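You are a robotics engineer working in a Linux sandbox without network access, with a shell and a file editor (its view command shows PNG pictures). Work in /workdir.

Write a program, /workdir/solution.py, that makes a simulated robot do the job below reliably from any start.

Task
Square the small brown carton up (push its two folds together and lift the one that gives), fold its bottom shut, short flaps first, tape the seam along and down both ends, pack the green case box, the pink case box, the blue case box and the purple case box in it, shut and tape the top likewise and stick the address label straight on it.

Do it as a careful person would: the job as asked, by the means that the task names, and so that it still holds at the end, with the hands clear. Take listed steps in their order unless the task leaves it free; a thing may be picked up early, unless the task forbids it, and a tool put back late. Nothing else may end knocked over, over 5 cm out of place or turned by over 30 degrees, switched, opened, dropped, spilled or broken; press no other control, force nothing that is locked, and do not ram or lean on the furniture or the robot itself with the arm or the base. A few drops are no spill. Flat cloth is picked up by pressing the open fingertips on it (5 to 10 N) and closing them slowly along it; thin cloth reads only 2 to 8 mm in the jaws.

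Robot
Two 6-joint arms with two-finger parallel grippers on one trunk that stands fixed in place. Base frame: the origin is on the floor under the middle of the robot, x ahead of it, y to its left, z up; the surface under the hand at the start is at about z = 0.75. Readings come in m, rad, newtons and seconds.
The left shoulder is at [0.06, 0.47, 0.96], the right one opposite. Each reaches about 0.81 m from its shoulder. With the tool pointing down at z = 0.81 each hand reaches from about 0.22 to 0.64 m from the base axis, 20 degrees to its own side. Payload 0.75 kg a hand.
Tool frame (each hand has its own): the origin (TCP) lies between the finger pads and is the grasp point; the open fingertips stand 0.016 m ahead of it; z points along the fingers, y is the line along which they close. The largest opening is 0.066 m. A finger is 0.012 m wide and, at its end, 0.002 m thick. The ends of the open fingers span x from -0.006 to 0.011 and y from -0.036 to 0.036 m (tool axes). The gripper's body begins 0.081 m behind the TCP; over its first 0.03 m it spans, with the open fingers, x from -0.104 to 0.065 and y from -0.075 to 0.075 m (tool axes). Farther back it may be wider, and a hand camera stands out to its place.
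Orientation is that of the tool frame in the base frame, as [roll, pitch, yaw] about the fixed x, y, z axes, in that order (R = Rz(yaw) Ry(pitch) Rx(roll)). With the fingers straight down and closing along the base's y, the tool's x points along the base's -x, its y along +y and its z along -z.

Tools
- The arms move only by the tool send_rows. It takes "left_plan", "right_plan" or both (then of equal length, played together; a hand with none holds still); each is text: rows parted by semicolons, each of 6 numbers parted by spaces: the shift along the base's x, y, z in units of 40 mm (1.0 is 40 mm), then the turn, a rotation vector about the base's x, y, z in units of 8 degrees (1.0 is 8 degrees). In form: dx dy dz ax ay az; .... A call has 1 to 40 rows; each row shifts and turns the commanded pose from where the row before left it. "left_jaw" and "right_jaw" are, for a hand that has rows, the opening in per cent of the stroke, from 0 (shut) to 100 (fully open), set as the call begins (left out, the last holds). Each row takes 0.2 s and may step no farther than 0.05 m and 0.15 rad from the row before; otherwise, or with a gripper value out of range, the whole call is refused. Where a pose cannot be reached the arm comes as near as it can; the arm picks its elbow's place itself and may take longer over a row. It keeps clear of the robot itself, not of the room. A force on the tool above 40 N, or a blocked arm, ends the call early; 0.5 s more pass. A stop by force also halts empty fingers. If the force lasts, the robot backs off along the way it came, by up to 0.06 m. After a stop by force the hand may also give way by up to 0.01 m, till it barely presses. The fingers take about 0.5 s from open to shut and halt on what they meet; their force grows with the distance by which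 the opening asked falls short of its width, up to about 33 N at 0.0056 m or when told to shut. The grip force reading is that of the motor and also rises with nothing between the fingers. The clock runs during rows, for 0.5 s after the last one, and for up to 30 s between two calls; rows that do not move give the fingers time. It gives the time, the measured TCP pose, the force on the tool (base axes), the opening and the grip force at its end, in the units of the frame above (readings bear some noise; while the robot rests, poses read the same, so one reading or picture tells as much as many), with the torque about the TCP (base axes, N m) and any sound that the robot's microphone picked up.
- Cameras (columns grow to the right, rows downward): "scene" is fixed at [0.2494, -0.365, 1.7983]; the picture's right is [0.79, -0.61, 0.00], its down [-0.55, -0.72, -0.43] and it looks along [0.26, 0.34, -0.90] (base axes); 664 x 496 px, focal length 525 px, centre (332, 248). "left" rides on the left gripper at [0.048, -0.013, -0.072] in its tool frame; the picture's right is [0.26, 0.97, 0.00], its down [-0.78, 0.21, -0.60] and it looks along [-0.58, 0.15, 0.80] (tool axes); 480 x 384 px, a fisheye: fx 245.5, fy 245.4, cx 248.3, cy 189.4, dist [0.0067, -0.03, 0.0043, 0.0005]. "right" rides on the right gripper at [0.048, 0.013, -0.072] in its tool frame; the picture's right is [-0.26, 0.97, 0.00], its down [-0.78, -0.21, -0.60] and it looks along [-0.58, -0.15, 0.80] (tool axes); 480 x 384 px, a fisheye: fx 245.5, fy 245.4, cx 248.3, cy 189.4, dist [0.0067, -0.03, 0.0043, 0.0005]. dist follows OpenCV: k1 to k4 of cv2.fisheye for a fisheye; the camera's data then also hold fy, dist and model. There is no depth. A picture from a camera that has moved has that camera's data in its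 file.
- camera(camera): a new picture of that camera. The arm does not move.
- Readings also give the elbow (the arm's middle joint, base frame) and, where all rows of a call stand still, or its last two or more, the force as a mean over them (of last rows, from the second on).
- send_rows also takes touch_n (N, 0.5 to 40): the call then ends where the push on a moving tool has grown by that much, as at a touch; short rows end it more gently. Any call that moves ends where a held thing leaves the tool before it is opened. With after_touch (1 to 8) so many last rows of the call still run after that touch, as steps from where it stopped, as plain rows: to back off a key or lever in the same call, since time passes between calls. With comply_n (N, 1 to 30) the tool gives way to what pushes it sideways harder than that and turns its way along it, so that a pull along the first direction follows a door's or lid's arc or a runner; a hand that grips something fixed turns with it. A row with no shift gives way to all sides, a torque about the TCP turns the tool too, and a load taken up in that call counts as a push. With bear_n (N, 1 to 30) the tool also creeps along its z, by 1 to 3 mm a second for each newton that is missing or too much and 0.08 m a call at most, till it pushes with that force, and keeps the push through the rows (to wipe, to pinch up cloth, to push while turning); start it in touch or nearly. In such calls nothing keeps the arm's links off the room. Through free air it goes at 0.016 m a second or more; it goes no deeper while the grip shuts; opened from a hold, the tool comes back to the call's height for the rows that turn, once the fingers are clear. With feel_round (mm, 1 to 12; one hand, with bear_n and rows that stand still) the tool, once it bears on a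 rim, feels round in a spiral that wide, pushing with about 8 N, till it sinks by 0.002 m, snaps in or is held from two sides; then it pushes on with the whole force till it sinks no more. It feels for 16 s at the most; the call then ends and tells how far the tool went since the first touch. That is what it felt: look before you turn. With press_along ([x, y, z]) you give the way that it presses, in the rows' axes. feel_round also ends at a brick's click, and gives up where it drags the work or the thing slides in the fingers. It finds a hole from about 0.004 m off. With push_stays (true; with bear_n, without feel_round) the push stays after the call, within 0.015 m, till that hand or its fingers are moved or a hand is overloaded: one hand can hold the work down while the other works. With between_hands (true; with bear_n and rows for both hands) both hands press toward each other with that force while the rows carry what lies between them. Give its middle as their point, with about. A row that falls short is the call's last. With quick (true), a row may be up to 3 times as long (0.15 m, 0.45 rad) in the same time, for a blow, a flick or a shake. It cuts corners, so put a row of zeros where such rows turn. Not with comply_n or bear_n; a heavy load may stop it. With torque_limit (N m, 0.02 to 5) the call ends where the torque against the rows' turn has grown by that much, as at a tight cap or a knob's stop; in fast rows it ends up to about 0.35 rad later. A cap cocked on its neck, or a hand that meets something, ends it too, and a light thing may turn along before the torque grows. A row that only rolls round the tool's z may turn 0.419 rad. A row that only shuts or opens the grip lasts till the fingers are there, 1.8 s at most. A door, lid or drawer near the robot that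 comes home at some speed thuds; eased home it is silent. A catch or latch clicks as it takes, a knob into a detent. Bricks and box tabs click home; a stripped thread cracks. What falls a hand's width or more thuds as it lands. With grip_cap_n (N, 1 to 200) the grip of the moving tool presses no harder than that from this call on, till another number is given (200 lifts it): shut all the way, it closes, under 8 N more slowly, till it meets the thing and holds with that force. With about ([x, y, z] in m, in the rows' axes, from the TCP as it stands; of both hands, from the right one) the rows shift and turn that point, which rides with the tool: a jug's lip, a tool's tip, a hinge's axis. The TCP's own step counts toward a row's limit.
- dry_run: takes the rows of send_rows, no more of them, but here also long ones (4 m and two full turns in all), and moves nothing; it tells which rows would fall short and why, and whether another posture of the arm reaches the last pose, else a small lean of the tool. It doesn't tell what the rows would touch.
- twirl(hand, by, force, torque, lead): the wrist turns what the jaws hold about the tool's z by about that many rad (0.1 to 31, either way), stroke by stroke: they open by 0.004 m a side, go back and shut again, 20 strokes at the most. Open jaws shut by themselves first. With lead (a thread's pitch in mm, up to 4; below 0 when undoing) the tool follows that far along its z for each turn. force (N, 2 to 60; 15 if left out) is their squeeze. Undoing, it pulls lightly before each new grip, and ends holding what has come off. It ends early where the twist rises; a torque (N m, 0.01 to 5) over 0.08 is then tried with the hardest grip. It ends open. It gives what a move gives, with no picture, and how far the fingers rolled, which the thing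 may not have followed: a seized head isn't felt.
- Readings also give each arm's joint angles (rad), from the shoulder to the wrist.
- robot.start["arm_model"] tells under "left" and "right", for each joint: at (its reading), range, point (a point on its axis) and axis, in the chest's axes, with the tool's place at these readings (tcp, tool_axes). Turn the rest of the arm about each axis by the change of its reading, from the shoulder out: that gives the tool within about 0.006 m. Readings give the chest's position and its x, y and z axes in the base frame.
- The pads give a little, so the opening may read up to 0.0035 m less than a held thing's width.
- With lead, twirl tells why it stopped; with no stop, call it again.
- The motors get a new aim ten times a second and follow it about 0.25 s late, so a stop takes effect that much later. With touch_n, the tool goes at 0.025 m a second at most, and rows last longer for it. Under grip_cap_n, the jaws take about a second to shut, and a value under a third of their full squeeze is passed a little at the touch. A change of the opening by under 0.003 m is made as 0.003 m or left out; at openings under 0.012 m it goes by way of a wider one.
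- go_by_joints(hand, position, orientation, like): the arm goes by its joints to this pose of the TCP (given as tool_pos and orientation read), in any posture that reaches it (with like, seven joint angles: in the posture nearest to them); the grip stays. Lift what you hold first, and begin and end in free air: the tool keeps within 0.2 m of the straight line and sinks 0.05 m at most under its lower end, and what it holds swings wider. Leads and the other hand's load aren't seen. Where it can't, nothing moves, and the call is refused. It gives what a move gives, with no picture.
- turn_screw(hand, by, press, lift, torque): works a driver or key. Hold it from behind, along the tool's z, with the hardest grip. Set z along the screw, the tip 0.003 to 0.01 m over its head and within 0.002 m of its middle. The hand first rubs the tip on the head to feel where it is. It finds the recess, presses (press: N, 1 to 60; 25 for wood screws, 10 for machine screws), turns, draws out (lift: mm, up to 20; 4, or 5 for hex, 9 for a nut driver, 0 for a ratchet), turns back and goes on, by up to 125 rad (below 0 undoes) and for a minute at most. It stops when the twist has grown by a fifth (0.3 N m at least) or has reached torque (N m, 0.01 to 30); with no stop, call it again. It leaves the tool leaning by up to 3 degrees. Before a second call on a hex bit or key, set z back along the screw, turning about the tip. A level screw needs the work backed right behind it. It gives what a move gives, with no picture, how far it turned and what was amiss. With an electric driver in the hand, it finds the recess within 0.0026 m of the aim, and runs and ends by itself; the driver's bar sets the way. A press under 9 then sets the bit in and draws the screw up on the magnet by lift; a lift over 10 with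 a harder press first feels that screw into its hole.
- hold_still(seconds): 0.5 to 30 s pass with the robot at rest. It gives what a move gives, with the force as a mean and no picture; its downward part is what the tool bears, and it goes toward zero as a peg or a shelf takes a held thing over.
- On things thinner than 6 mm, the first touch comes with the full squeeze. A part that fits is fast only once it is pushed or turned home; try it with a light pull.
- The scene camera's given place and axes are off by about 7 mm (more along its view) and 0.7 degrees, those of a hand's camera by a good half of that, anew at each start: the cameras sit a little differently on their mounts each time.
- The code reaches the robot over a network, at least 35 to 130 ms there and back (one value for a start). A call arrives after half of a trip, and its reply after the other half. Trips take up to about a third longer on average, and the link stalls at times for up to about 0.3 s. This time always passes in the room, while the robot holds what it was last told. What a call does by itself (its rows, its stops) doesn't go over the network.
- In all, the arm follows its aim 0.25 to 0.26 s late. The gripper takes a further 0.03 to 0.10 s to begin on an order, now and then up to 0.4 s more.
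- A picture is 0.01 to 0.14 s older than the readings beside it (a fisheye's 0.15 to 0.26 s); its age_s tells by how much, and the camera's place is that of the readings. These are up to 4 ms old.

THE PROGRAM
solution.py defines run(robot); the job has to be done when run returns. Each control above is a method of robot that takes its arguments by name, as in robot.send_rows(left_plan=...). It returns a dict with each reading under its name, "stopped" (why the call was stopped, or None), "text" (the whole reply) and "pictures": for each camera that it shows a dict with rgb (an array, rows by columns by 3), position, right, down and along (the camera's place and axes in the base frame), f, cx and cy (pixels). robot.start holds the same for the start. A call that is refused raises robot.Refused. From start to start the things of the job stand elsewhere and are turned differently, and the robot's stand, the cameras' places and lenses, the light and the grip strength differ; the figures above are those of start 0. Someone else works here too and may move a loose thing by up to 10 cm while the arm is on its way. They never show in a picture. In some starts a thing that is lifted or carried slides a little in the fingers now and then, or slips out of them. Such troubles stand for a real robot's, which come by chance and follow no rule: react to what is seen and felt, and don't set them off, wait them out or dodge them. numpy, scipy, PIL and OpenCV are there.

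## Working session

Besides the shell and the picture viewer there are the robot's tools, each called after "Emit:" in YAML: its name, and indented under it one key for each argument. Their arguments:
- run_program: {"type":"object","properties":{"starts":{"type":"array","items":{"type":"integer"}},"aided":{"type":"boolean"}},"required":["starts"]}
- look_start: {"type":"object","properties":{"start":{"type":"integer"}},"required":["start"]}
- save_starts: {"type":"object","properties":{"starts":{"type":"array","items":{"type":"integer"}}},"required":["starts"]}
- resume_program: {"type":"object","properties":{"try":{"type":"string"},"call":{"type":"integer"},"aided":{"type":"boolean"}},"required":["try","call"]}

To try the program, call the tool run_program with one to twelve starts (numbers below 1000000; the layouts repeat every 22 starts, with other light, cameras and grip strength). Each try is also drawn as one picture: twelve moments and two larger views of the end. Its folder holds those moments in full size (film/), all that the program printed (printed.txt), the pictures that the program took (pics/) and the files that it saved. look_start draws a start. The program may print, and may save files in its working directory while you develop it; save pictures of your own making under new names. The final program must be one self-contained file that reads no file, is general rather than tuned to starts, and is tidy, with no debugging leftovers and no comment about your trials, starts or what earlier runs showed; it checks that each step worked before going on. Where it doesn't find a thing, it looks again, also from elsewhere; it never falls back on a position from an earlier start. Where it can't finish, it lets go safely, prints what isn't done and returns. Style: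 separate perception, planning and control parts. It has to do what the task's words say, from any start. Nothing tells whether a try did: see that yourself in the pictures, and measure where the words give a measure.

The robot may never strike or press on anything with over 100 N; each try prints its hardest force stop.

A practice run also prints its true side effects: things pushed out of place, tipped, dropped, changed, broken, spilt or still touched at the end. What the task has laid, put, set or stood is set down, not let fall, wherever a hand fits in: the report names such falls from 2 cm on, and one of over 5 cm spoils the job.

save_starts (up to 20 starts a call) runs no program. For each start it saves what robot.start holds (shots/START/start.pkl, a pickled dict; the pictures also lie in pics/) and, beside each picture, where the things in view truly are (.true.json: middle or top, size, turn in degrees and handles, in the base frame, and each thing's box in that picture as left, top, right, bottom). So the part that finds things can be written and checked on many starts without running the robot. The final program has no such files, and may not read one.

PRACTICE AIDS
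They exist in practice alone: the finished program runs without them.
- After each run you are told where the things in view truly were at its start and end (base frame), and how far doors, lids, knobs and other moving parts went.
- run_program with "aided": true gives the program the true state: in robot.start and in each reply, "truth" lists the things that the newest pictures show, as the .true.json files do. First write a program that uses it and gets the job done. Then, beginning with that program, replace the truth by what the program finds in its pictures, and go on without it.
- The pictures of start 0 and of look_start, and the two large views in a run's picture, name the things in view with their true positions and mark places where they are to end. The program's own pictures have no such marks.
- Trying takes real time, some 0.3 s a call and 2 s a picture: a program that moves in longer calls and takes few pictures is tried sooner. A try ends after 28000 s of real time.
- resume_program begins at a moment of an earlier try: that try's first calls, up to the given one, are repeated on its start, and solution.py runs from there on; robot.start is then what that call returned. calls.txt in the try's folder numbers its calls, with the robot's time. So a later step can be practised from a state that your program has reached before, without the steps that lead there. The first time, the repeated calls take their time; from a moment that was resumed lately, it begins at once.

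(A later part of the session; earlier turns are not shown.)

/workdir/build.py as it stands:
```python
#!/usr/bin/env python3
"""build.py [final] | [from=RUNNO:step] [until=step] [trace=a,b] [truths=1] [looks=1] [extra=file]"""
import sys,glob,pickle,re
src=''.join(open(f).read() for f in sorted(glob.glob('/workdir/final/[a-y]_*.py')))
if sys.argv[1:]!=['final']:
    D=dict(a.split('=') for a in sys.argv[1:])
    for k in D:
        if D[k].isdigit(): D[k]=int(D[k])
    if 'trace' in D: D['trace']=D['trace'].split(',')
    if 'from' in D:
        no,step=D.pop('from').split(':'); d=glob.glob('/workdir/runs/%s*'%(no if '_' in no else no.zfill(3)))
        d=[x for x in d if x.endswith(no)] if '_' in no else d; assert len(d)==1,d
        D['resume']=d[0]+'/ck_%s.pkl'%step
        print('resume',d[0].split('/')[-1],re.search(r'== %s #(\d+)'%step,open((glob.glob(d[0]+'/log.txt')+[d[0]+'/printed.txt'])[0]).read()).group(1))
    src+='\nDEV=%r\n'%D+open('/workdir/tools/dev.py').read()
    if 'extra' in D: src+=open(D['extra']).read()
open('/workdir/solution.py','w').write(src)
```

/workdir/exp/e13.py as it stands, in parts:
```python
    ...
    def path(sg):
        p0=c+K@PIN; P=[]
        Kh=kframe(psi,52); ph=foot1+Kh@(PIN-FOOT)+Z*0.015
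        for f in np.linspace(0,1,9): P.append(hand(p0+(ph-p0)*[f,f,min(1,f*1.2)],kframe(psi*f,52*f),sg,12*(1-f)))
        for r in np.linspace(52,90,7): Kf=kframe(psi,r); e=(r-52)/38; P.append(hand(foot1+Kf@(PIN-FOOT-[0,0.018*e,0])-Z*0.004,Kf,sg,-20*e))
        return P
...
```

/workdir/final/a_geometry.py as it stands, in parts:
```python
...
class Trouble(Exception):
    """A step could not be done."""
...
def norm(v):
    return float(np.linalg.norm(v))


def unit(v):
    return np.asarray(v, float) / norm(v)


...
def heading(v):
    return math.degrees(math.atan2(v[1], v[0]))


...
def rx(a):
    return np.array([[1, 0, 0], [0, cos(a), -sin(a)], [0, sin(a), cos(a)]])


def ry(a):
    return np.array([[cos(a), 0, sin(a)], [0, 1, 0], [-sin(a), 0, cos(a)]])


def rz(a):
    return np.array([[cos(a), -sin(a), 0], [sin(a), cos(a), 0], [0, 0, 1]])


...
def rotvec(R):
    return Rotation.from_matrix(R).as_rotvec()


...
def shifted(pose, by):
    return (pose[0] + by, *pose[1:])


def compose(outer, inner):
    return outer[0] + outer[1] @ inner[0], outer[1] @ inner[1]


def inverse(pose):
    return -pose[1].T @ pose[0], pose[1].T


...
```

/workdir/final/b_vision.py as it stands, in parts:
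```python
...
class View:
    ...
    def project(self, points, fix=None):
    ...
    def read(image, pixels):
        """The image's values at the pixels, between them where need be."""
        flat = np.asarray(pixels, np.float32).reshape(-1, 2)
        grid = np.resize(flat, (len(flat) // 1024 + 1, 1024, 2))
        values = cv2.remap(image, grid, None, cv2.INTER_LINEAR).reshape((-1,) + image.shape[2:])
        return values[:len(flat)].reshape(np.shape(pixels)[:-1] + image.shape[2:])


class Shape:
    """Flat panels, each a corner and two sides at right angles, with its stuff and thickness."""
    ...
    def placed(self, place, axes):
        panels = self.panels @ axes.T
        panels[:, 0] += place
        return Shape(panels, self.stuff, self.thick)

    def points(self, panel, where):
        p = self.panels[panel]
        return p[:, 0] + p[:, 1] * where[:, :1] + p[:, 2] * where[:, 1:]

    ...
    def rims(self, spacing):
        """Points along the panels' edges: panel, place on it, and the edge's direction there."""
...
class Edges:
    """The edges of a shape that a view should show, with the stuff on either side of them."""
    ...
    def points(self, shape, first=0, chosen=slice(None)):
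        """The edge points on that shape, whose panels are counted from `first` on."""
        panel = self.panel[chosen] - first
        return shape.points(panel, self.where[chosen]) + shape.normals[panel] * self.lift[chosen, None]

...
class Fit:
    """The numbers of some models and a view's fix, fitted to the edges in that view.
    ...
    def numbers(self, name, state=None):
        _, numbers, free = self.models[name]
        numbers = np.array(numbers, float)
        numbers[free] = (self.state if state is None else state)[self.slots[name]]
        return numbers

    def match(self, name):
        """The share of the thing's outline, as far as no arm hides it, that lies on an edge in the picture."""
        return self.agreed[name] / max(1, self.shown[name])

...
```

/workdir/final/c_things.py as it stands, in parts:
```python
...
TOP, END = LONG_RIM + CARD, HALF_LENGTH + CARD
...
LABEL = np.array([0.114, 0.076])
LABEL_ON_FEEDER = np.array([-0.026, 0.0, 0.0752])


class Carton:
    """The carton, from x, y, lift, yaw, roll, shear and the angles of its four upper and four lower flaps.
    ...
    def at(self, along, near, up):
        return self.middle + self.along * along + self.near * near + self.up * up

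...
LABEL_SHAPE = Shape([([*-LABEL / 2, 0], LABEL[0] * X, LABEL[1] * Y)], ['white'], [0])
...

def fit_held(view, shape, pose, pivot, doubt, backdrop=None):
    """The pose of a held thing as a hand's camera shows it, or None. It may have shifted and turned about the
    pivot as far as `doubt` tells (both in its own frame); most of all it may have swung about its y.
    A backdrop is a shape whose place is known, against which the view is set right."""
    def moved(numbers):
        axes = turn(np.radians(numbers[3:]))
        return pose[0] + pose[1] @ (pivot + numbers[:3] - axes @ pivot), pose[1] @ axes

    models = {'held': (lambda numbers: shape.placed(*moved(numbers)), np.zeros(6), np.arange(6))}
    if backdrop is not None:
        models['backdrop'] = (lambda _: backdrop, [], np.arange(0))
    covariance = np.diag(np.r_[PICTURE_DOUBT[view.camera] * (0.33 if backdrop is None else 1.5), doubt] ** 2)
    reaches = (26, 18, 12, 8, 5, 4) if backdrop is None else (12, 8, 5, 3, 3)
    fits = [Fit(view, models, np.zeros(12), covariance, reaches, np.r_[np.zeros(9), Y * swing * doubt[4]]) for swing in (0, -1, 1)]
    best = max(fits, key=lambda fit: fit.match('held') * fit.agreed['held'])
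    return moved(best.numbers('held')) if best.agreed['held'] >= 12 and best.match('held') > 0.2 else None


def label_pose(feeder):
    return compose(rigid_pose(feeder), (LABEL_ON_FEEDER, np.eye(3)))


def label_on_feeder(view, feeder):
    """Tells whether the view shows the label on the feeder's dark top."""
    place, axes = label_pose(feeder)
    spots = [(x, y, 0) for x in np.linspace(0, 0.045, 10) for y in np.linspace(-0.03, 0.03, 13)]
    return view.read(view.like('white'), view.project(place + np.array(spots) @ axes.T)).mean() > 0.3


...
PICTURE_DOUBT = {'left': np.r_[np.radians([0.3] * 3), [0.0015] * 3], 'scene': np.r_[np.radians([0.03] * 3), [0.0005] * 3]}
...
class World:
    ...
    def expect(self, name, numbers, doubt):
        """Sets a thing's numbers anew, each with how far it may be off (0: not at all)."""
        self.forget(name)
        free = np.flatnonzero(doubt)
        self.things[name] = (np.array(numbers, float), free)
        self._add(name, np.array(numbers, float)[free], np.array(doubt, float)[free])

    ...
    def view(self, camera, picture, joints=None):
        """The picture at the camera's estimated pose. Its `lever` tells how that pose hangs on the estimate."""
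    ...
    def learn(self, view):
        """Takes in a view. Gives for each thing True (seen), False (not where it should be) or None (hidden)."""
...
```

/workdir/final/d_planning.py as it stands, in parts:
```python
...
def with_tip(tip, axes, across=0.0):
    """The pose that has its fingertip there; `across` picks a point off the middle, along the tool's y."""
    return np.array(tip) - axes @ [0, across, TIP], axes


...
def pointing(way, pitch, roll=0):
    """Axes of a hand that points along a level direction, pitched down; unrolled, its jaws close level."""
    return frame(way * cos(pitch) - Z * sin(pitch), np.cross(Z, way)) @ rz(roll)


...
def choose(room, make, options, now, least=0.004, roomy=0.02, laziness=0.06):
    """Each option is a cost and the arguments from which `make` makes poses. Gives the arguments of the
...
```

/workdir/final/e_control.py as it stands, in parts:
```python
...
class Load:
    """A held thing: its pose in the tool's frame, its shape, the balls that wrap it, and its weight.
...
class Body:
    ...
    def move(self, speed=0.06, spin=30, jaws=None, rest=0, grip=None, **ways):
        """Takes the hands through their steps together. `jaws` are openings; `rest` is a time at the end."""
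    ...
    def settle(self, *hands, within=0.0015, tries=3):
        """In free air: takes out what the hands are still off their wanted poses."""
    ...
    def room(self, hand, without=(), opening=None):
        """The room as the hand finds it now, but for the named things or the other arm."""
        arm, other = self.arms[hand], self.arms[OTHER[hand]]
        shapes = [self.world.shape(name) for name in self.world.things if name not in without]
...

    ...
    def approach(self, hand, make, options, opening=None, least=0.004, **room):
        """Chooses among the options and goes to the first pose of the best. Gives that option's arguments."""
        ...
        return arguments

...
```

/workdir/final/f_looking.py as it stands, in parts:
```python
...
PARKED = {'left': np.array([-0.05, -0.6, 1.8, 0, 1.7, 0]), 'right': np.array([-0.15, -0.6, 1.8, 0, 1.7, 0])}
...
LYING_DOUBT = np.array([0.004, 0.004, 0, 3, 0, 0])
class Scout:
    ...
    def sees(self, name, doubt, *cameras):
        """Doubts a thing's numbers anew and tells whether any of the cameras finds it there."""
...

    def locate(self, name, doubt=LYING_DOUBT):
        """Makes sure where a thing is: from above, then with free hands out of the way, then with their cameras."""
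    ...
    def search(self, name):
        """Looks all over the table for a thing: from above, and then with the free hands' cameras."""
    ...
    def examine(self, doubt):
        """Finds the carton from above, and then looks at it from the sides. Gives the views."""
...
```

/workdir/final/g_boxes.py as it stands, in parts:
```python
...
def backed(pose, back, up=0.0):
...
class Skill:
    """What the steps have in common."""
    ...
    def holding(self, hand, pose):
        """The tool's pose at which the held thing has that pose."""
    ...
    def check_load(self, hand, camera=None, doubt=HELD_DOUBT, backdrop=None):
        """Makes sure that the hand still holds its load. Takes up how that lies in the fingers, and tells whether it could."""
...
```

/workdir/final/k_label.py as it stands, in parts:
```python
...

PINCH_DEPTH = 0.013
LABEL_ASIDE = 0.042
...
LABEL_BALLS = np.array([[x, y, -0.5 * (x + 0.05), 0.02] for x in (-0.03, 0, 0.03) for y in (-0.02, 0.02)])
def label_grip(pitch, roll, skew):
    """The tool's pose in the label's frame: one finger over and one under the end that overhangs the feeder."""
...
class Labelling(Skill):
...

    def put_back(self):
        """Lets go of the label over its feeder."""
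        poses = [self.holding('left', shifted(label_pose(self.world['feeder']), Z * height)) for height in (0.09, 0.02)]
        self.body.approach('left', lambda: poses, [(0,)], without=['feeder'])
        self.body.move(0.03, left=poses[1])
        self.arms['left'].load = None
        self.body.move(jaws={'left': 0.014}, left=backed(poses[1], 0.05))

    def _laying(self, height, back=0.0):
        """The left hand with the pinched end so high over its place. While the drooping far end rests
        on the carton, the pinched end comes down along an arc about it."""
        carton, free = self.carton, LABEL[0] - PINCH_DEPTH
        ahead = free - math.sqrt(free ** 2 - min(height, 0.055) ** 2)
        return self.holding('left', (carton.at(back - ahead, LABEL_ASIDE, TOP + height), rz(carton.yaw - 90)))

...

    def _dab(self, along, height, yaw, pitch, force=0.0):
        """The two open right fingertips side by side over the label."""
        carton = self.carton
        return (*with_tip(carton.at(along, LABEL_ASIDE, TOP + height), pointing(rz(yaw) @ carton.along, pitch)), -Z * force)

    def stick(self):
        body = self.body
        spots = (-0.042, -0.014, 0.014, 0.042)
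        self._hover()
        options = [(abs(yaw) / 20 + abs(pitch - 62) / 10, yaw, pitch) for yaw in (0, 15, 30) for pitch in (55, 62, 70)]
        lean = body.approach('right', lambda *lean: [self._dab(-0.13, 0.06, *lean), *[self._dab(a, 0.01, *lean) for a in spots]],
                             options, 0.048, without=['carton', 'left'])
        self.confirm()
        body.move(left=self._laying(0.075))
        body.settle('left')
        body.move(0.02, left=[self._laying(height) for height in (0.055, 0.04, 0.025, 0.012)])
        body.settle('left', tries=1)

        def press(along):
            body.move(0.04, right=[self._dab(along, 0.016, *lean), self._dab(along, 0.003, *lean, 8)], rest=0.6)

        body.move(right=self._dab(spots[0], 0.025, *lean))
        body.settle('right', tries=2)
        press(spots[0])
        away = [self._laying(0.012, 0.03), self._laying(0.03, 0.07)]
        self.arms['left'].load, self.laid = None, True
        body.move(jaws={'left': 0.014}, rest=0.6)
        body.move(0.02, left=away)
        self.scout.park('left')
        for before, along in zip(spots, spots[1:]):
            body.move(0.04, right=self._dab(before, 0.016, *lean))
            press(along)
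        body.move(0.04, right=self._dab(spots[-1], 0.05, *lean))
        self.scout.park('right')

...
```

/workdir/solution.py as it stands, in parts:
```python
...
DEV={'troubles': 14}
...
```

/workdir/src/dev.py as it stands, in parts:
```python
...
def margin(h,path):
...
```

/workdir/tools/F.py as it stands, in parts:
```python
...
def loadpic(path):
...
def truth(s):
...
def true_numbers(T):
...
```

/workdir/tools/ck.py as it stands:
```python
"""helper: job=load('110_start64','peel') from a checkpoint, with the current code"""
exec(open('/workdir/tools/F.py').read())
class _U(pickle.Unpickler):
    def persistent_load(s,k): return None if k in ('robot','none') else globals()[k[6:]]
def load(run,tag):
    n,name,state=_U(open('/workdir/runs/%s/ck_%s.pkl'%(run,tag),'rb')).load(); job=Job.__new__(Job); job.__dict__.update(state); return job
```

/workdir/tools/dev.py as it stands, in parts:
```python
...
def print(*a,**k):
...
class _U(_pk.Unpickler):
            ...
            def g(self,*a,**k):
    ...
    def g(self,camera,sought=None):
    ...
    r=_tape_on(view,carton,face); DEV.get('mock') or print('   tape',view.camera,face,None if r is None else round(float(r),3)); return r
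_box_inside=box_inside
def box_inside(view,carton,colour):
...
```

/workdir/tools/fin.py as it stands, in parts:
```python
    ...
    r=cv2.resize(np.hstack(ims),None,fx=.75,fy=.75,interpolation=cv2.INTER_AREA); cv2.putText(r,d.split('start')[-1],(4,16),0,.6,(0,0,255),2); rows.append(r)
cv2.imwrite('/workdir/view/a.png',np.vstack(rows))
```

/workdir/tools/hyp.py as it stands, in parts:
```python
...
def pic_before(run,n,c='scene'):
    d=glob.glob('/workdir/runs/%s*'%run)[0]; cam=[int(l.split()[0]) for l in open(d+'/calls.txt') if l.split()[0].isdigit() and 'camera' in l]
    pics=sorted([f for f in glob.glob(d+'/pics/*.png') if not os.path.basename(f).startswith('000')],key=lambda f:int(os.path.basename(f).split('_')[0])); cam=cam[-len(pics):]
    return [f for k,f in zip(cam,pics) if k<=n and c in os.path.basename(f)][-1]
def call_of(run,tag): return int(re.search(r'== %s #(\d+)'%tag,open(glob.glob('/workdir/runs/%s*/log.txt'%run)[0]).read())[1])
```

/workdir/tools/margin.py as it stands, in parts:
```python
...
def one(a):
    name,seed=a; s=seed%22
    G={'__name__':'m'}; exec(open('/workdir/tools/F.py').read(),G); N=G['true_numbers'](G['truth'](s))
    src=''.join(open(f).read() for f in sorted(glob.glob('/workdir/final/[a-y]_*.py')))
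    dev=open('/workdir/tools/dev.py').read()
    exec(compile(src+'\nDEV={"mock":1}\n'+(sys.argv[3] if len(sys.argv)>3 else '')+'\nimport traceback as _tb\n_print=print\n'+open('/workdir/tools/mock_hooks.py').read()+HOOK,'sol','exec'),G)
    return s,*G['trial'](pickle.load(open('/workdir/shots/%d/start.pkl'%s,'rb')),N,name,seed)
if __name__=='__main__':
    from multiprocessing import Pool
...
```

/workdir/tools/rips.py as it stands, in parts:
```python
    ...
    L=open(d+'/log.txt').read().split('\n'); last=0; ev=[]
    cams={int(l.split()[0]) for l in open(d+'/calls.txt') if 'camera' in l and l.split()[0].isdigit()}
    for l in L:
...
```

```bash
cd /workdir; grep -H "^END" runs/*/log.txt | grep -v None | sed -E 's#runs/([0-9]+)_start([0-9]+)/log.txt.*skew (.*)#\1/\2:\3#' | tr '\n' ' '; cat > /tmp/t64b.py <<'E'
exec(open('/workdir/tools/ck.py').read())
job=load('110_start64','top_inspect'); L=job.labelling; arm=job.body.arms['left']
for s in range(22):
    N=true_numbers(truth(s))
    if 'feeder' not in N: continue
    job.world.expect('feeder',N['feeder'],np.ones(6)); o=[]
    for skew in range(-45,31,5):
        c=[]
        for roll in (90,-90):
            try: c1=choose(job.body.room('left',['feeder','right'],.03),L._to_label,[(0,22,roll,skew)],PARKED['left'])[2]
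            except NoRoom: continue
            arm.load=Load('label', inverse(label_grip(22,roll,skew)), None, LABEL_BALLS, 0)
            try: c2=choose(job.body.room('left',['carton','right']),lambda:[L._laying(h) for h in (.11,.055,.012)],[(0,)],PARKED['left'])[2]
            except NoRoom: c2=9
            arm.load=None; c.append((c1+c2,c1,c2))
        if c: o.append('%d:%.1f+%.1f'%(skew,*min(c)[1:]))
    print(s,N['feeder'][[0,1,3]].round(2),' '.join(o))
E
python3 /tmp/t64b.py
```

```text
runs/083_start2/log.txt:END #794 t1494 runs/094_start4/log.txt:END #762 t1466 runs/094_start5/log.txt:END #179 t289 runs/094_start6/log.txt:END #1109 t2471 runs/094_start7/log.txt:END #833 t1553 runs/094_start8/log.txt:END #761 t1461 runs/094_start9/log.txt:END #790 t1470 096/0:-2.0 096/5:-0.1 096/6:0.3 100/1:-0.2 100/10:0.5 100/2:-0.7 100/3:0.8 101/11:-0.4 101/13:-0.6 101/14:0.2 101/15:-0.6 101/16:-0.5 105/12:0.2 105/17:-0.2 105/18:-0.8 105/19:0.2 105/20:-1.5 105/21:0.8 110/47:0.1 110/59:-3.4 110/60:0.3 110/61:-0.1 110/62:-0.2 110/63:-0.4 110/65:-0.3 0 [ 0.68  0.11 14.  ] -45:0.4+0.4 -40:0.4+0.6 -35:0.4+1.1 -30:0.4+9.0 -25:0.4+9.0 -20:0.4+1.0 -15:0.4+0.5 -10:0.4+0.4 -5:0.8+0.4 0:1.3+0.8 5:2.6+1.1
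1 [0.65 0.16 0.  ] -45:0.4+0.4 -40:0.4+0.6 -35:0.4+1.1 -30:0.4+9.0 -25:0.4+9.0 -20:0.4+1.0 -15:0.4+0.5 -10:0.4+0.4 -5:0.4+0.4 0:0.4+0.6 5:0.3+1.0 10:0.3+1.6 15:0.3+9.0 20:0.3+9.0 25:0.3+9.0 30:0.5+9.0
2 [ 0.67  0.17 30.  ] -45:0.4+0.4 -40:0.4+0.6 -35:0.4+1.1 -30:0.3+9.0 -25:0.3+9.0 -20:0.3+1.0 -15:0.4+0.5 -10:0.6+0.4 -5:1.3+0.4 0:2.7+0.6
3 [ 0.68  0.25 17.  ] -45:0.4+0.4 -40:0.4+0.6 -35:0.4+1.1 -30:0.4+9.0 -25:0.4+9.0 -20:0.4+1.0 -15:0.4+0.5 -10:0.3+0.4 -5:0.3+0.4 0:0.3+0.6 5:0.3+1.0 10:0.3+1.6 15:0.3+9.0 20:0.4+9.0 25:0.7+9.0 30:1.6+9.0
4 [ 0.64  0.05 12.  ] -45:0.4+0.4 -40:0.4+0.6 -35:0.4+1.1 -30:0.4+9.0 -25:0.4+9.0 -20:0.4+1.1 -15:0.8+0.6 -10:2.0+0.5
5 [0.65 0.23 6.  ] -45:0.4+0.4 -40:0.4+0.6 -35:0.4+1.1 -30:0.4+9.0 -25:0.4+9.0 -20:0.4+1.0 -15:0.4+0.5 -10:0.4+0.4 -5:0.4+0.4 0:0.4+0.6 5:0.3+1.0 10:0.3+1.6 15:0.3+9.0 20:0.3+9.0 25:0.3+9.0 30:0.3+9.0
6 [0.65 0.21 0.  ] -45:0.4+0.4 -40:0.4+0.6 -35:0.4+1.1 -30:0.4+9.0 -25:0.4+9.0 -20:0.4+1.0 -15:0.4+0.5 -10:0.4+0.4 -5:0.4+0.4 0:0.4+0.6 5:0.4+1.0 10:0.3+1.6 15:0.3+9.0 20:0.3+9.0 25:0.3+9.0 30:0.3+9.0
7 [  0.66   0.24 -23.  ] -45:0.3+0.4 -40:0.3+0.6 -35:0.3+1.1 -30:0.3+9.0 -25:0.3+9.0 -20:0.4+1.0 -15:0.4+0.5 -10:0.4+0.4 -5:0.4+0.4 0:0.4+0.6 5:0.4+1.0 10:0.4+1.6 15:0.4+9.0 20:0.4+9.0 25:0.4+9.0 30:0.4+9.0
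8 [ 0.63  0.22 21.  ] -45:0.4+0.4 -40:0.4+0.6 -35:0.4+1.1 -30:0.4+9.0 -25:0.4+9.0 -20:0.4+1.0 -15:0.3+0.5 -10:0.3+0.4 -5:0.3+0.4 0:0.3+0.6 5:0.3+1.0 10:0.3+1.6 15:0.3+9.0 20:0.5+9.0 25:1.1+9.0 30:3.0+9.0
9 [ 0.67  0.2  31.  ] -45:0.4+0.4 -40:0.4+0.6 -35:0.4+1.1 -30:0.3+9.0 -25:0.3+9.0 -20:0.3+1.0 -15:0.3+0.5 -10:0.3+0.4 -5:0.5+0.4 0:0.9+0.6 5:1.9+1.0
10 [ 0.63  0.2  19.  ] -45:0.4+0.4 -40:0.4+0.6 -35:0.4+1.1 -30:0.4+9.0 -25:0.4+9.0 -20:0.4+1.0 -15:0.3+0.5 -10:0.3+0.4 -5:0.3+0.4 0:0.3+0.6 5:0.3+1.0 10:0.3+1.6 15:0.4+9.0 20:0.6+9.0 25:1.5+9.0
11 [  0.63   0.12 -24.  ] -45:0.3+0.4 -40:0.3+0.6 -35:0.3+1.1 -30:0.4+9.0 -25:0.4+9.0 -20:0.4+1.0 -15:0.4+0.5 -10:0.4+0.4 -5:0.4+0.4 0:0.4+0.6 5:0.4+1.0 10:0.4+1.6 15:0.4+9.0 20:0.4+9.0 25:0.3+9.0 30:0.3+9.0
12 [  0.68   0.16 -14.  ] -45:0.3+0.4 -40:0.3+0.6 -35:0.4+1.1 -30:0.4+9.0 -25:0.4+9.0 -20:0.4+1.0 -15:0.4+0.5 -10:0.4+0.4 -5:0.4+0.4 0:0.4+0.6 5:0.4+1.0 10:0.4+1.6 15:0.3+9.0 20:0.3+9.0 25:0.3+9.0 30:0.3+9.0
13 [  0.68   0.09 -15.  ] -45:0.3+0.4 -40:0.3+0.6 -35:0.4+1.1 -30:0.4+9.0 -25:0.4+9.0 -20:0.3+1.0 -15:0.4+0.5 -10:0.4+0.4 -5:0.4+0.4 0:0.4+0.6 5:0.4+1.0 10:0.4+1.6 15:0.3+9.0 20:0.3+9.0 25:0.4+9.0 30:0.6+9.0
14 [  0.7    0.13 -20.  ] -45:0.3+0.4 -40:0.3+0.6 -35:0.3+1.1 -30:0.3+9.0 -25:0.4+9.0 -20:0.3+1.0 -15:0.3+0.5 -10:0.3+0.4 -5:0.4+0.4 0:0.4+0.6 5:0.4+1.0 10:0.4+1.6 15:0.4+9.0 20:0.4+9.0 25:0.3+9.0 30:0.3+9.0
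15 [ 0.67  0.14 32.  ] -45:0.4+0.4 -40:0.4+0.6 -35:0.4+1.1 -30:0.4+9.0 -25:0.4+9.0 -20:0.7+1.0 -15:1.3+0.6 -10:2.6+0.5
16 [0.65 0.11 0.  ] -45:0.4+0.4 -40:0.4+0.6 -35:0.4+1.1 -30:0.4+9.0 -25:0.4+9.0 -20:0.4+1.0 -15:0.4+0.5 -10:0.4+0.4 -5:0.4+0.4 0:0.3+0.6 5:0.4+1.0 10:0.6+1.6 15:0.5+9.0 20:0.7+9.0 25:1.4+9.0 30:2.7+9.0
17 [  0.62   0.19 -28.  ] -45:0.3+0.4 -40:0.3+0.6 -35:0.3+1.1 -30:0.3+9.0 -25:0.3+9.0 -20:0.4+1.0 -15:0.4+0.5 -10:0.4+0.4 -5:0.4+0.4 0:0.4+0.6 5:0.4+1.0 10:0.4+1.6 15:0.4+9.0 20:0.4+9.0 25:0.4+9.0 30:0.4+9.0
18 [ 0.68  0.14 27.  ] -45:0.4+0.4 -40:0.4+0.6 -35:0.4+1.1 -30:0.4+9.0 -25:0.3+9.0 -20:0.4+1.0 -15:0.5+0.5 -10:0.9+0.4 -5:1.9+0.4
19 [0.6  0.01 0.  ] -45:0.4+0.4 -40:0.4+0.6 -35:0.4+1.1 -30:0.4+9.0 -25:0.4+9.0 -20:0.4+1.1 -15:0.6+0.6 -10:1.0+0.5 -5:1.6+0.5
20 [ 0.59  0.09 28.  ] -45:0.4+0.4 -40:0.4+0.6 -35:0.4+1.1 -30:0.4+9.0 -25:0.6+9.0 -20:1.6+1.1
21 [  0.65   0.21 -10.  ] -45:0.3+0.4 -40:0.3+0.6 -35:0.4+1.1 -30:0.4+9.0 -25:0.4+9.0 -20:0.4+1.0 -15:0.4+0.5 -10:0.4+0.4 -5:0.4+0.4 0:0.4+0.6 5:0.4+1.0 10:0.4+1.6 15:0.4+9.0 20:0.3+9.0 25:0.3+9.0 30:0.3+9.0
```

```bash
cd /workdir; cat > /tmp/lab.py <<'E'
exec(open('/workdir/tools/ck.py').read())
import re
def pic_at(run,n,cam='scene'):
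    d='/workdir/runs/'+run; c=[int(l.split()[0]) for l in open(d+'/calls.txt') if l.split()[0].isdigit() and 'camera' in l]
    P=sorted([f for f in glob.glob(d+'/pics/*.png') if not os.path.basename(f).startswith('000')],key=lambda f:int(os.path.basename(f).split('_')[0])); c=c[-len(P):]
    return [(k,f) for k,f in zip(c,P) if k<=n and cam in f][-1][1]
def num(run,tag): return int(re.search(r'== %s #(\d+)'%tag,open('/workdir/runs/%s/log.txt'%run).read())[1])
if __name__=='__main__':
  ims=[]
  for run in ['110_start%d'%s for s in (47,59,60,61,62,63,65)]+['105_start20','096_start0','105_start18']:
    job=load(run,'peel'); arm=job.body.arms['left']; v=job.world.view('scene',loadpic(pic_at(run,num(run,'peel')))); job.world.learn(v)
    pose=compose(arm.pose,arm.load.pose); c=v.project(pose[0]); im=cv2.resize(cv2.getRectSubPix(v.rgb,(110,110),tuple(c)),None,fx=2.6,fy=2.6,interpolation=cv2.INTER_CUBIC)[...,::-1].copy()
    for p in v.project(LABEL_SHAPE.placed(*pose).points(*LABEL_SHAPE.rims(.01)[:2])): cv2.circle(im,tuple(np.round(((p-c)+55)*2.6*8).astype(int)),8,(0,0,255),-1,cv2.LINE_AA,3)
    cv2.putText(im,run[4:],(4,14),0,.5,(0,255,0),1); ims.append(im)
  cv2.imwrite('/workdir/view/a.png',np.vstack([np.hstack(ims[:5]),np.hstack(ims[5:])]))
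E
python3 /tmp/lab.py
```

```text
(no output)
```

View /workdir/view/a.png

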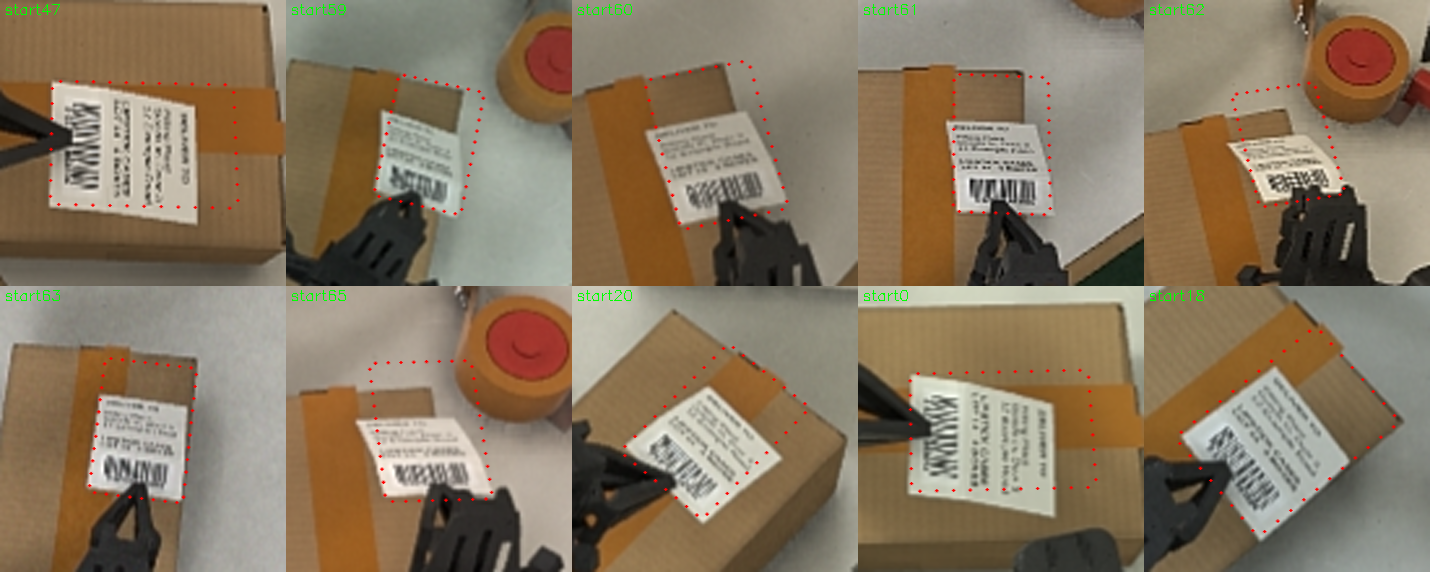

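```bash
cd /workdir; cat > /tmp/lab2.py <<'E'
exec(open('/tmp/lab.py').read().split("if __name__")[0])
NS=6
def droop(b,c=0):
    p=np.array([-PINCH_DEPTH,-LABEL[1]/2,0]); P=[]
    for k in range(NS):
        t=k/(NS-1); d=ry(b*t+c*t*(1-t))@X*LABEL[0]/NS; P.append((p,d,LABEL[1]*Y)); p=p+d
    return Shape(P,['white']*NS,[0]*NS)
runs=sorted(os.path.basename(os.path.dirname(f)) for f in glob.glob('/workdir/runs/*/ck_label_inspect.pkl') if os.path.basename(os.path.dirname(f))[:3] in ('096','100','101','105','110'))
ims=[]
for run in runs:
    job=load(run,'peel'); arm=job.body.arms['left']; v=job.world.view('scene',loadpic(pic_at(run,num(run,'peel')))); job.world.learn(v)
    pose=compose(arm.pose,arm.load.pose); pin=pose[0]+pose[1]@[PINCH_DEPTH-LABEL[0]/2,0,0]; c=Carton(job.world['carton'])
    build=lambda n:droop(n[6],n[7]).placed(pin+pose[1]@n[:3],pose[1]@rz(n[3])@ry(n[4])@rx(n[5]))
    mean=np.array([0,0,0,0,22,0,40,20.]); sd=[.003,.003,.002,5,8,6,15,20]
    f=Fit(v,{'held':(build,mean,np.arange(8)),'b':(lambda _:c.shape,[],np.arange(0))},np.r_[v.fix,mean],np.diag(np.r_[PICTURE_DOUBT['scene'],sd]**2),(12,8,5,3,3,3))
    n=f.numbers('held'); g=inverse(arm.load.pose); end=re.search(r'END.*skew (\S+)',open('/workdir/runs/%s/log.txt'%run).read())[1]
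    print('%-12s grip %3.0f'%(run,heading(g[1][:,2])),np.round(n[:3]*1e3),np.round(n[3:],1),'sd %.1f m%.2f a%d'%(f.covariance[9,9]**.5,f.match('held'),f.agreed['held']),'end',end)
    cc=v.project(pose[0]); im=cv2.resize(cv2.getRectSubPix(v.rgb,(90,90),tuple(cc)),None,fx=2.2,fy=2.2,interpolation=cv2.INTER_CUBIC)[...,::-1].copy(); s=build(n); e=Edges(v,s,f.state[:6],.005)
    for p in v.project(e.points(s),f.state[:6]): cv2.circle(im,tuple(np.round(((p-cc)+45)*2.2*8).astype(int)),8,(0,0,255),-1,cv2.LINE_AA,3)
    ims.append(im)
ims+=[ims[0]*0]*(-len(ims)%7); cv2.imwrite('/workdir/view/a.png',np.vstack([np.hstack(ims[i:i+7]) for i in range(0,len(ims),7)]))
E
python3 /tmp/lab2.py
```

```text
096_start0   grip  -5 [-1. -3. -0.] [-2.4 17.4  1.8 25.8 16.7] sd 1.0 m1.00 a42 end -2.0
096_start5   grip   0 [3. 2. 0.] [ 0.2 15.7  1.2 27.  12.5] sd 1.0 m1.00 a42 end -0.1
096_start6   grip   0 [2. 2. 0.] [ 0.4 15.7  1.3 27.2 13.4] sd 0.9 m1.00 a40 end 0.3
100_start1   grip   0 [-1. -0. -0.] [-0.1 15.6 -0.1 27.9 14.8] sd 1.1 m1.00 a28 end -0.2
100_start10  grip   0 [0. 0. 0.] [ 0. 22.  0. 40. 20.] sd 4.5 m0.09 a1 end 0.5
100_start2   grip -10 [2. 1. 0.] [ 0.7 15.8  3.2 26.3 14. ] sd 1.1 m1.00 a39 end -0.7
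100_start3   grip   0 [ 0. -1.  0.] [ 1.6 16.   1.5 26.6 16.2] sd 1.8 m0.62 a23 end 0.8
101_start11  grip   0 [ 2. -4.  0.] [-1.1 16.4 -0.1 28.  13.9] sd 1.0 m1.00 a42 end -0.4
101_start13  grip   0 [2. 2. 0.] [ 0.8 17.   0.1 25.6 14.7] sd 1.4 m0.85 a35 end -0.6
101_start14  grip   0 [-2. -0. -0.] [ 0.5 14.6  0.1 30.4 14.9] sd 1.1 m1.00 a40 end 0.2
101_start15  grip -20 [-1. -0. -0.] [ 0.4 14.9  5.8 27.8 15.9] sd 1.4 m1.00 a35 end -0.6
101_start16  grip   0 [3. 1. 1.] [-0.1 16.7 -0.2 25.2 12.1] sd 1.2 m0.98 a40 end -0.5
105_start12  grip   0 [ 0. -0.  0.] [ 0.3 15.9 -0.1 28.2 14.6] sd 1.0 m1.00 a41 end 0.2
105_start17  grip   0 [-1. -0. -0.] [ 1.1 15.8  0.2 28.2 15.7] sd 1.7 m0.60 a24 end -0.2
105_start18  grip -10 [-0. -2.  0.] [-0.9 15.7  2.6 28.1 14.6] sd 1.0 m1.00 a34 end -0.8
105_start19  grip  -5 [1. 1. 0.] [ 0.2 14.9  1.3 27.4 13. ] sd 1.2 m1.00 a42 end 0.2
105_start20  grip -25 [-0. -2. -0.] [-0.7 14.6  8.4 28.1 12.9] sd 1.4 m0.97 a39 end -1.5
105_start21  grip   0 [1. 2. 0.] [ 1.3 15.9  0.3 27.6 13.6] sd 0.9 m1.00 a36 end 0.8
110_start47  grip   0 [-1. -2.  0.] [-0.9 15.4  1.  26.7 14.5] sd 1.0 m1.00 a41 end 0.1
110_start59  grip -20 [-1.  1. -0.] [-1.  15.4  4.7 26.8 15.9] sd 1.7 m0.68 a26 end -3.4
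110_start60  grip   0 [1. 1. 0.] [ 0.8 16.2 -0.5 26.5 14.3] sd 1.1 m1.00 a40 end 0.3
110_start61  grip   0 [-1. -1. -0.] [ 0.1 15.7 -0.1 30.  15.8] sd 1.3 m0.90 a38 end -0.1
110_start62  grip -10 [ 0. -1.  0.] [ 1.  16.1  3.1 26.7 17. ] sd 2.4 m0.68 a26 end -0.2
110_start63  grip  -5 [0. 2. 0.] [-0.3 15.5  1.4 26.6 14.1] sd 1.3 m1.00 a30 end -0.4
110_start65  grip   0 [1. 2. 0.] [ 0.9 17.   0.1 25.  15.2] sd 1.6 m0.74 a29 end -0.3
```

View /workdir/view/a.png

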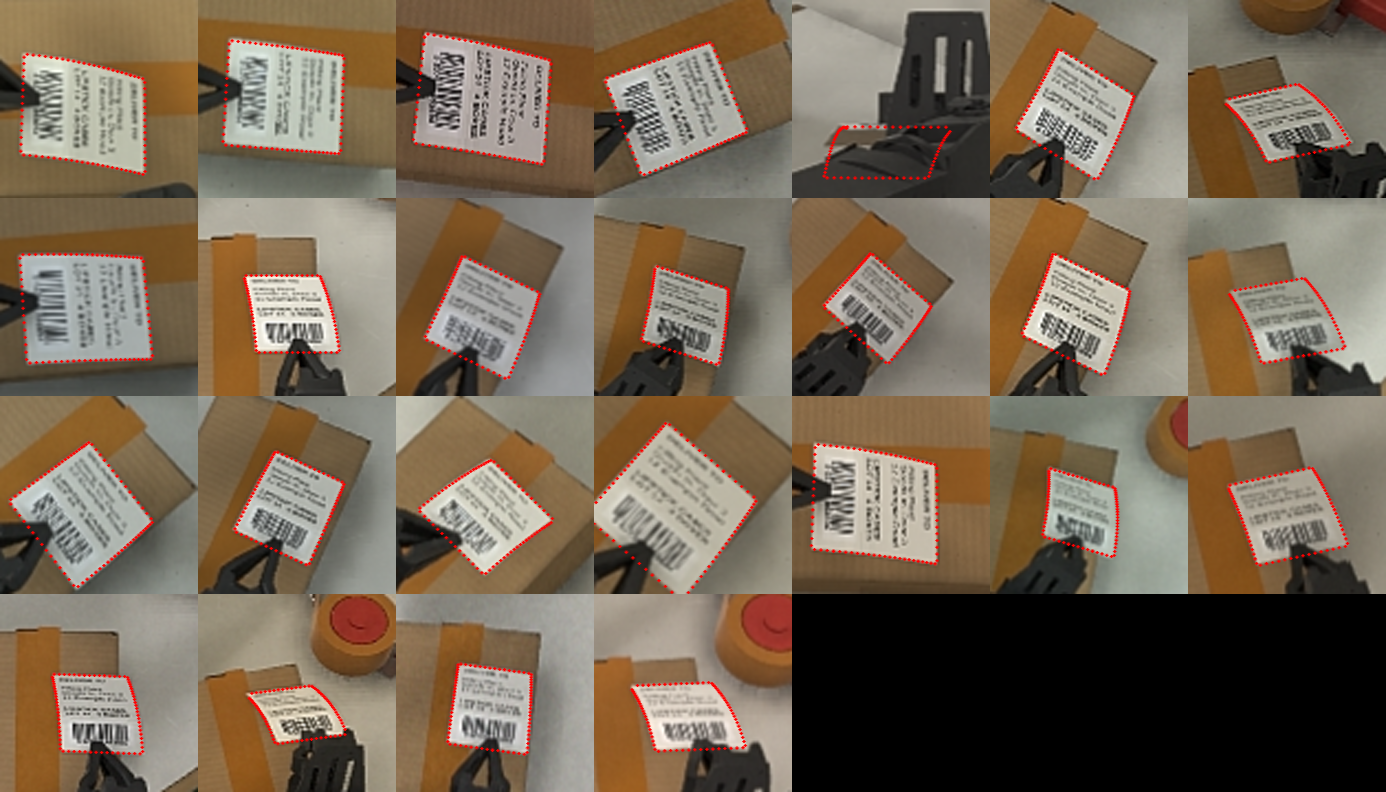

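```bash
cd /workdir; python3 - <<'E'
import sys; sys.path.insert(0,'tools'); from ed import *
sub('c',"LABEL_ON_FEEDER = np.array([-0.026, 0.0, 0.0752])\n","LABEL_ON_FEEDER = np.array([-0.026, 0.0, 0.0752])\nPINCH_DEPTH = 0.013\n")
sub('c',"""def fit_held(""",'''def hanging_label():
    """The label as it droops from the fingers that pinch its end."""
    strips = [ry(slope) @ X * LABEL[0] / 6 for slope in (16, 24, 30, 36, 40, 43)]
    first = np.array([*-LABEL / 2, 0]) + (X - unit(strips[0])) * PINCH_DEPTH
    return Shape([(first + sum(strips[:k]), strip, LABEL[1] * Y) for k, strip in enumerate(strips)], ['white'] * 6, [0] * 6)


def fit_held(''')
cut('k',"PINCH_DEPTH = 0.013","    def put_back(",'''PINCH = np.array([PINCH_DEPTH - LABEL[0] / 2, 0, 0])
PINCH_PITCH = 22
LABEL_ASIDE = 0.042
LAYING_HEIGHTS = (0.11, 0.055, 0.012)
MOST_SKEW = 8
HANGING_DOUBT = (0.003, 0.003, 0.001, 3, 1, 5)
STUCK_DOUBT = (0.008, 0.006, 0.0005, 0.3, 0.3, 5)
LABEL_BALLS = np.array([[x, y, -0.5 * (x + 0.05), 0.02] for x in (-0.03, 0, 0.03) for y in (-0.02, 0.02)])


def label_grip(roll, skew):
    """The tool's pose in the label's frame: one finger over and one under the end that overhangs the feeder."""
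    return with_tip(PINCH, pointing(rz(skew) @ X, PINCH_PITCH, roll))


def label_hold(roll, skew):
    """The tool's pose at which a label that was pinched so hangs straight ahead, with neither side lower."""
    return with_tip(PINCH, ry(PINCH_PITCH) @ pointing(rz(skew) @ X, 0, roll))


class Labelling(Skill):
    """Peels the label off its feeder with the left hand and sticks it on the carton."""

    def __init__(self, body, scout):
        super().__init__(body, scout)
        self.laid, self.skew = False, None

    def _to_label(self, *grip):
        place, axes = label_pose(self.world['feeder'])
        pinch = compose((place, axes), label_grip(*grip))
        return [backed(pinch, 0.07), backed(pinch, 0.03), pinch,
                *[shifted(pinch, axes @ [-back, 0, up]) for back, up in ((0.01, 0.012), (0.05, 0.04), (0.10, 0.085))]]

    def _pinches(self):
        """The ways to pinch the label from which it can be laid, each with its cost."""
        room, found = self.body.room('left', ['carton', 'right'], 0), []

        def laying(*grip):
            return [compose(self._label_at(height), label_hold(*grip)) for height in LAYING_HEIGHTS]

        for roll, skew in itertools.product((90, -90), range(-45, 31, 5)):
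            with contextlib.suppress(NoRoom):
                found.append((abs(skew) / 10 + 3 * choose(room, laying, [(0, roll, skew)], PARKED['left'])[2], roll, skew))
        return found

    def take(self):
        body, arm = self.body, self.arms['left']
        self.scout.examine(self.doubt)
        grip = body.approach('left', self._to_label, self._pinches(), 0.03, without=['feeder'])
        before = self.world['feeder']
        if not self.scout.sees('feeder', LYING_DOUBT / 2, 'left', 'scene') or norm((self.world['feeder'] - before)[:2]) > 0.015:
            return self.scout.locate('feeder')
        poses = self._to_label(*grip)
        body.move(left=poses[1])
        body.settle('left')
        body.move(0.03, left=poses[2])
        body.settle('left')
        body.move(jaws={'left': 0}, grip=200, rest=0.8)
        arm.load = Load('label', inverse(label_hold(*grip)), hanging_label(), LABEL_BALLS, 0)
        for pose in poses[3:]:
            body.move(0.03, left=pose)
        self._hover()
        if label_on_feeder(body.view('scene'), self.world['feeder']):
            arm.load = None
            raise Trouble('the label was not peeled off')

''')
cut('k',"    def _laying(","    def _dab(",'''    def _label_at(self, height, back=0.0):
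        """The label with its pinched end so high over its place. While the drooping far end rests
        on the carton, the pinched end comes down along an arc about it."""
        carton, free = self.carton, LABEL[0] - PINCH_DEPTH
        ahead = free - math.sqrt(free ** 2 - min(height, 0.055) ** 2)
        return carton.at(back - ahead, LABEL_ASIDE, TOP + height), rz(carton.yaw - 90)

    def _laying(self, height, back=0.0):
        return self.holding('left', self._label_at(height, back))

    def _hover(self):
        self.body.approach('left', lambda: [self._laying(height) for height in LAYING_HEIGHTS], [(0,)], without=['carton'])

''')
sub('k',"""        body.move(left=self._laying(0.075))
        body.settle('left')
""","""        body.move(left=self._laying(0.08))
        any(self.check_load('left', camera, HANGING_DOUBT, self.carton.shape) for camera in ('scene', 'right'))
        body.move(0.03, left=self._laying(0.075))
        body.settle('left')
""")
E
grep -n "label_grip\|label_hold" final/*; timeout 500 python3 tools/margin.py top_label 66; ./build.py from=110_start64:top_inspect troubles=3 loud=1
```

```text
final/k_label.py:16:def label_grip(roll, skew):
final/k_label.py:21:def label_hold(roll, skew):
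final/k_label.py:35:        pinch = compose((place, axes), label_grip(*grip))
final/k_label.py:44:            return [compose(self._label_at(height), label_hold(*grip)) for height in LAYING_HEIGHTS]
final/k_label.py:64:        arm.load = Load('label', inverse(label_hold(*grip)), hanging_label(), LABEL_BALLS, 0)
top_label: 1 of 66 fail (29s); take l feeder -20.0; stick r reach 7.9
     NoRoom('the left arm finds no free way') ['approach', 'travel', 'free_way'] 20(439 -158 60)
resume 110_start64 834
```

```bash
cd /workdir; python3 - <<'E'
import sys; sys.path.insert(0,'tools'); from ed import *
sub('k',"""        any(self.check_load('left', camera, HANGING_DOUBT, self.carton.shape) for camera in ('scene', 'right'))
""","""        if not self.check_load('left', 'scene', HANGING_DOUBT, self.carton.shape):
            self.check_load('left', 'right', HANGING_DOUBT, self.carton.shape)
""")
sub('tools/margin.py',"[-3:]","[-5:-1]")
sub('tools/margin.py',"name,seed=a; s=seed%22","name,seed=a; s=int(os.environ.get('S',seed%22))")
sub('tools/dev.py',"_box_inside=box_inside","""_check_load=Skill.check_load
def _cl(self,hand,*a,**k):
    l=self.arms[hand].load; p=l and l.pose; r=_check_load(self,hand,*a,**k)
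    if l and (l.name=='label' or DEV.get('loads')): print('   held',l.name,a[:1],r,np.round((inverse(l.pose)[0]-inverse(p)[0])*1e3),np.round(np.degrees(rotvec(p[1].T@l.pose[1])),1))
    return r
Skill.check_load=_cl
_box_inside=box_inside""")
E
S=20 timeout 500 python3 tools/margin.py top_label 30; ./build.py from=110_start64:top_inspect troubles=3 loud=1
```

```text
top_label: 2 of 30 fail (14s); take l feeder -20.0; stick r reach 10.1
     NoRoom('the left arm finds no free way') ['take', '_hover', 'approach', 'travel'] 20(446 -167 59) 20(439 -158 60)
resume 110_start64 834
```

Emit:
resume_program:
  try: "110_start64"
  call: 834
  aided: true

```text
start 64: the program ran to its end; ended at 1621 s after 51 calls; force stops 0; side effects: none; picture: runs/111_start64/film.png
truly, at the start (base frame, m): green case box middle [0.603, -0.073, 0.769], turned -84.0 degrees; small brown carton inside top [0.382, -0.193, 0.838], turned -83.0 degrees; pink case box middle [0.295, 0.065, 0.769], turned 91.0 degrees; blue case box middle [0.377, 0.007, 0.769], turned 85.0 degrees; purple case box middle [0.615, -0.221, 0.769], turned -99.0 degrees; address label middle [0.566, 0.077, 0.825], turned -62.0 degrees; small brown carton left bottom flap middle [0.333, -0.163, 0.759], turned to 0.0 degrees (shut 90.0, open 0.0); small brown carton front bottom flap middle [0.333, -0.198, 0.752], turned to 0.0 degrees (shut 90.0, open 0.0); small brown carton left wall middle [0.423, -0.152, 0.759], turned to 2.0 degrees (shut 90.0, open 0.0); small brown carton back bottom flap middle [0.353, -0.367, 0.762], turned to 0.0 degrees (shut 90.0, open 0.0); small brown carton back wall middle [0.446, -0.356, 0.762], turned to 178.0 degrees (shut 90.0, open 0.0);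 small brown carton left top flap middle [0.512, -0.142, 0.759], turned to 0.0 degrees (shut 90.0, open 0.0); small brown carton front top flap middle [0.52, -0.176, 0.752], turned to 0.0 degrees (shut 90.0, open 0.0); small brown carton back top flap middle [0.54, -0.345, 0.762], turned to 0.0 degrees (shut 90.0, open 0.0); label feeder middle [0.589, 0.09, 0.787], turned -62.0 degrees
truly, at the end (base frame, m): small brown carton middle [0.477, -0.08, 0.802], turned -35.0 degrees; address label middle [0.404, -0.184, 0.855], turned -125.0 degrees; red tape gun middle [0.395, -0.601, 0.779], turned 5.0 degrees
truly, parts that move: small brown carton left bottom flap turns from 90 (shut) to 0 (open) degrees: 0 at the start, 0 to 137.1 on the way, 89.7 at the end; small brown carton front bottom flap turns from 90 (shut) to 0 (open) degrees: 0 at the start, 0 to 90.3 on the way, 90 at the end; small brown carton left wall turns from 90 (shut) to 0 (open) degrees: 2 at the start, 2 to 135 on the way, 87.8 at the end; small brown carton back bottom flap turns from 90 (shut) to 0 (open) degrees: 0 at the start, -2.5 to 90.3 on the way, 90 at the end; small brown carton back wall turns from 90 (shut) to 0 (open) degrees: 178 at the start, 45 to 178 on the way, 92.2 at the end; small brown carton left top flap turns from 90 (shut) to 0 (open) degrees: 0 at the start, 0 to 126.9 on the way, 90 at the end; small brown carton front top flap turns from 90 (shut) to 0 (open) degrees: 0 at the start, -0.9 to 90.3 on the way, 90.2 at the end; small brown carton back top flap turns from 90 (shut) to 0 (open) degrees: 0 at the start, -7.8 to 90.7 on the way, 90.3 at the end
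    est [ 433 -159  804] yaw 54.4 roll 0 sh 2.5 up [90 89 90 89]
    tru [ 435 -157  802] yaw 54.8 t [0. 0. 1.] th [87.8] bot ? ? ? ? top 90 90 90 90
== peel #858 t1573
   held label ('scene',) True [3. 1. 0.] [ 0.3  0.8 -1.9]
    est [ 433 -159  804] yaw 54.4 roll 0 sh 2.5 up [90 89 90 89]
    tru front [0.477, -0.08, 0.802] yaw 55.0 tilt 90 
== label #883 t1620
    est [ 428 -155  804] yaw 54.2 roll 0 sh 2.5 up [90 89 90 89]
    tru front [0.477, -0.08, 0.802] yaw 55.0 tilt 90 
== label_inspect #885 t1620
The job is done.
END #885 t1620 skew 0.6
```

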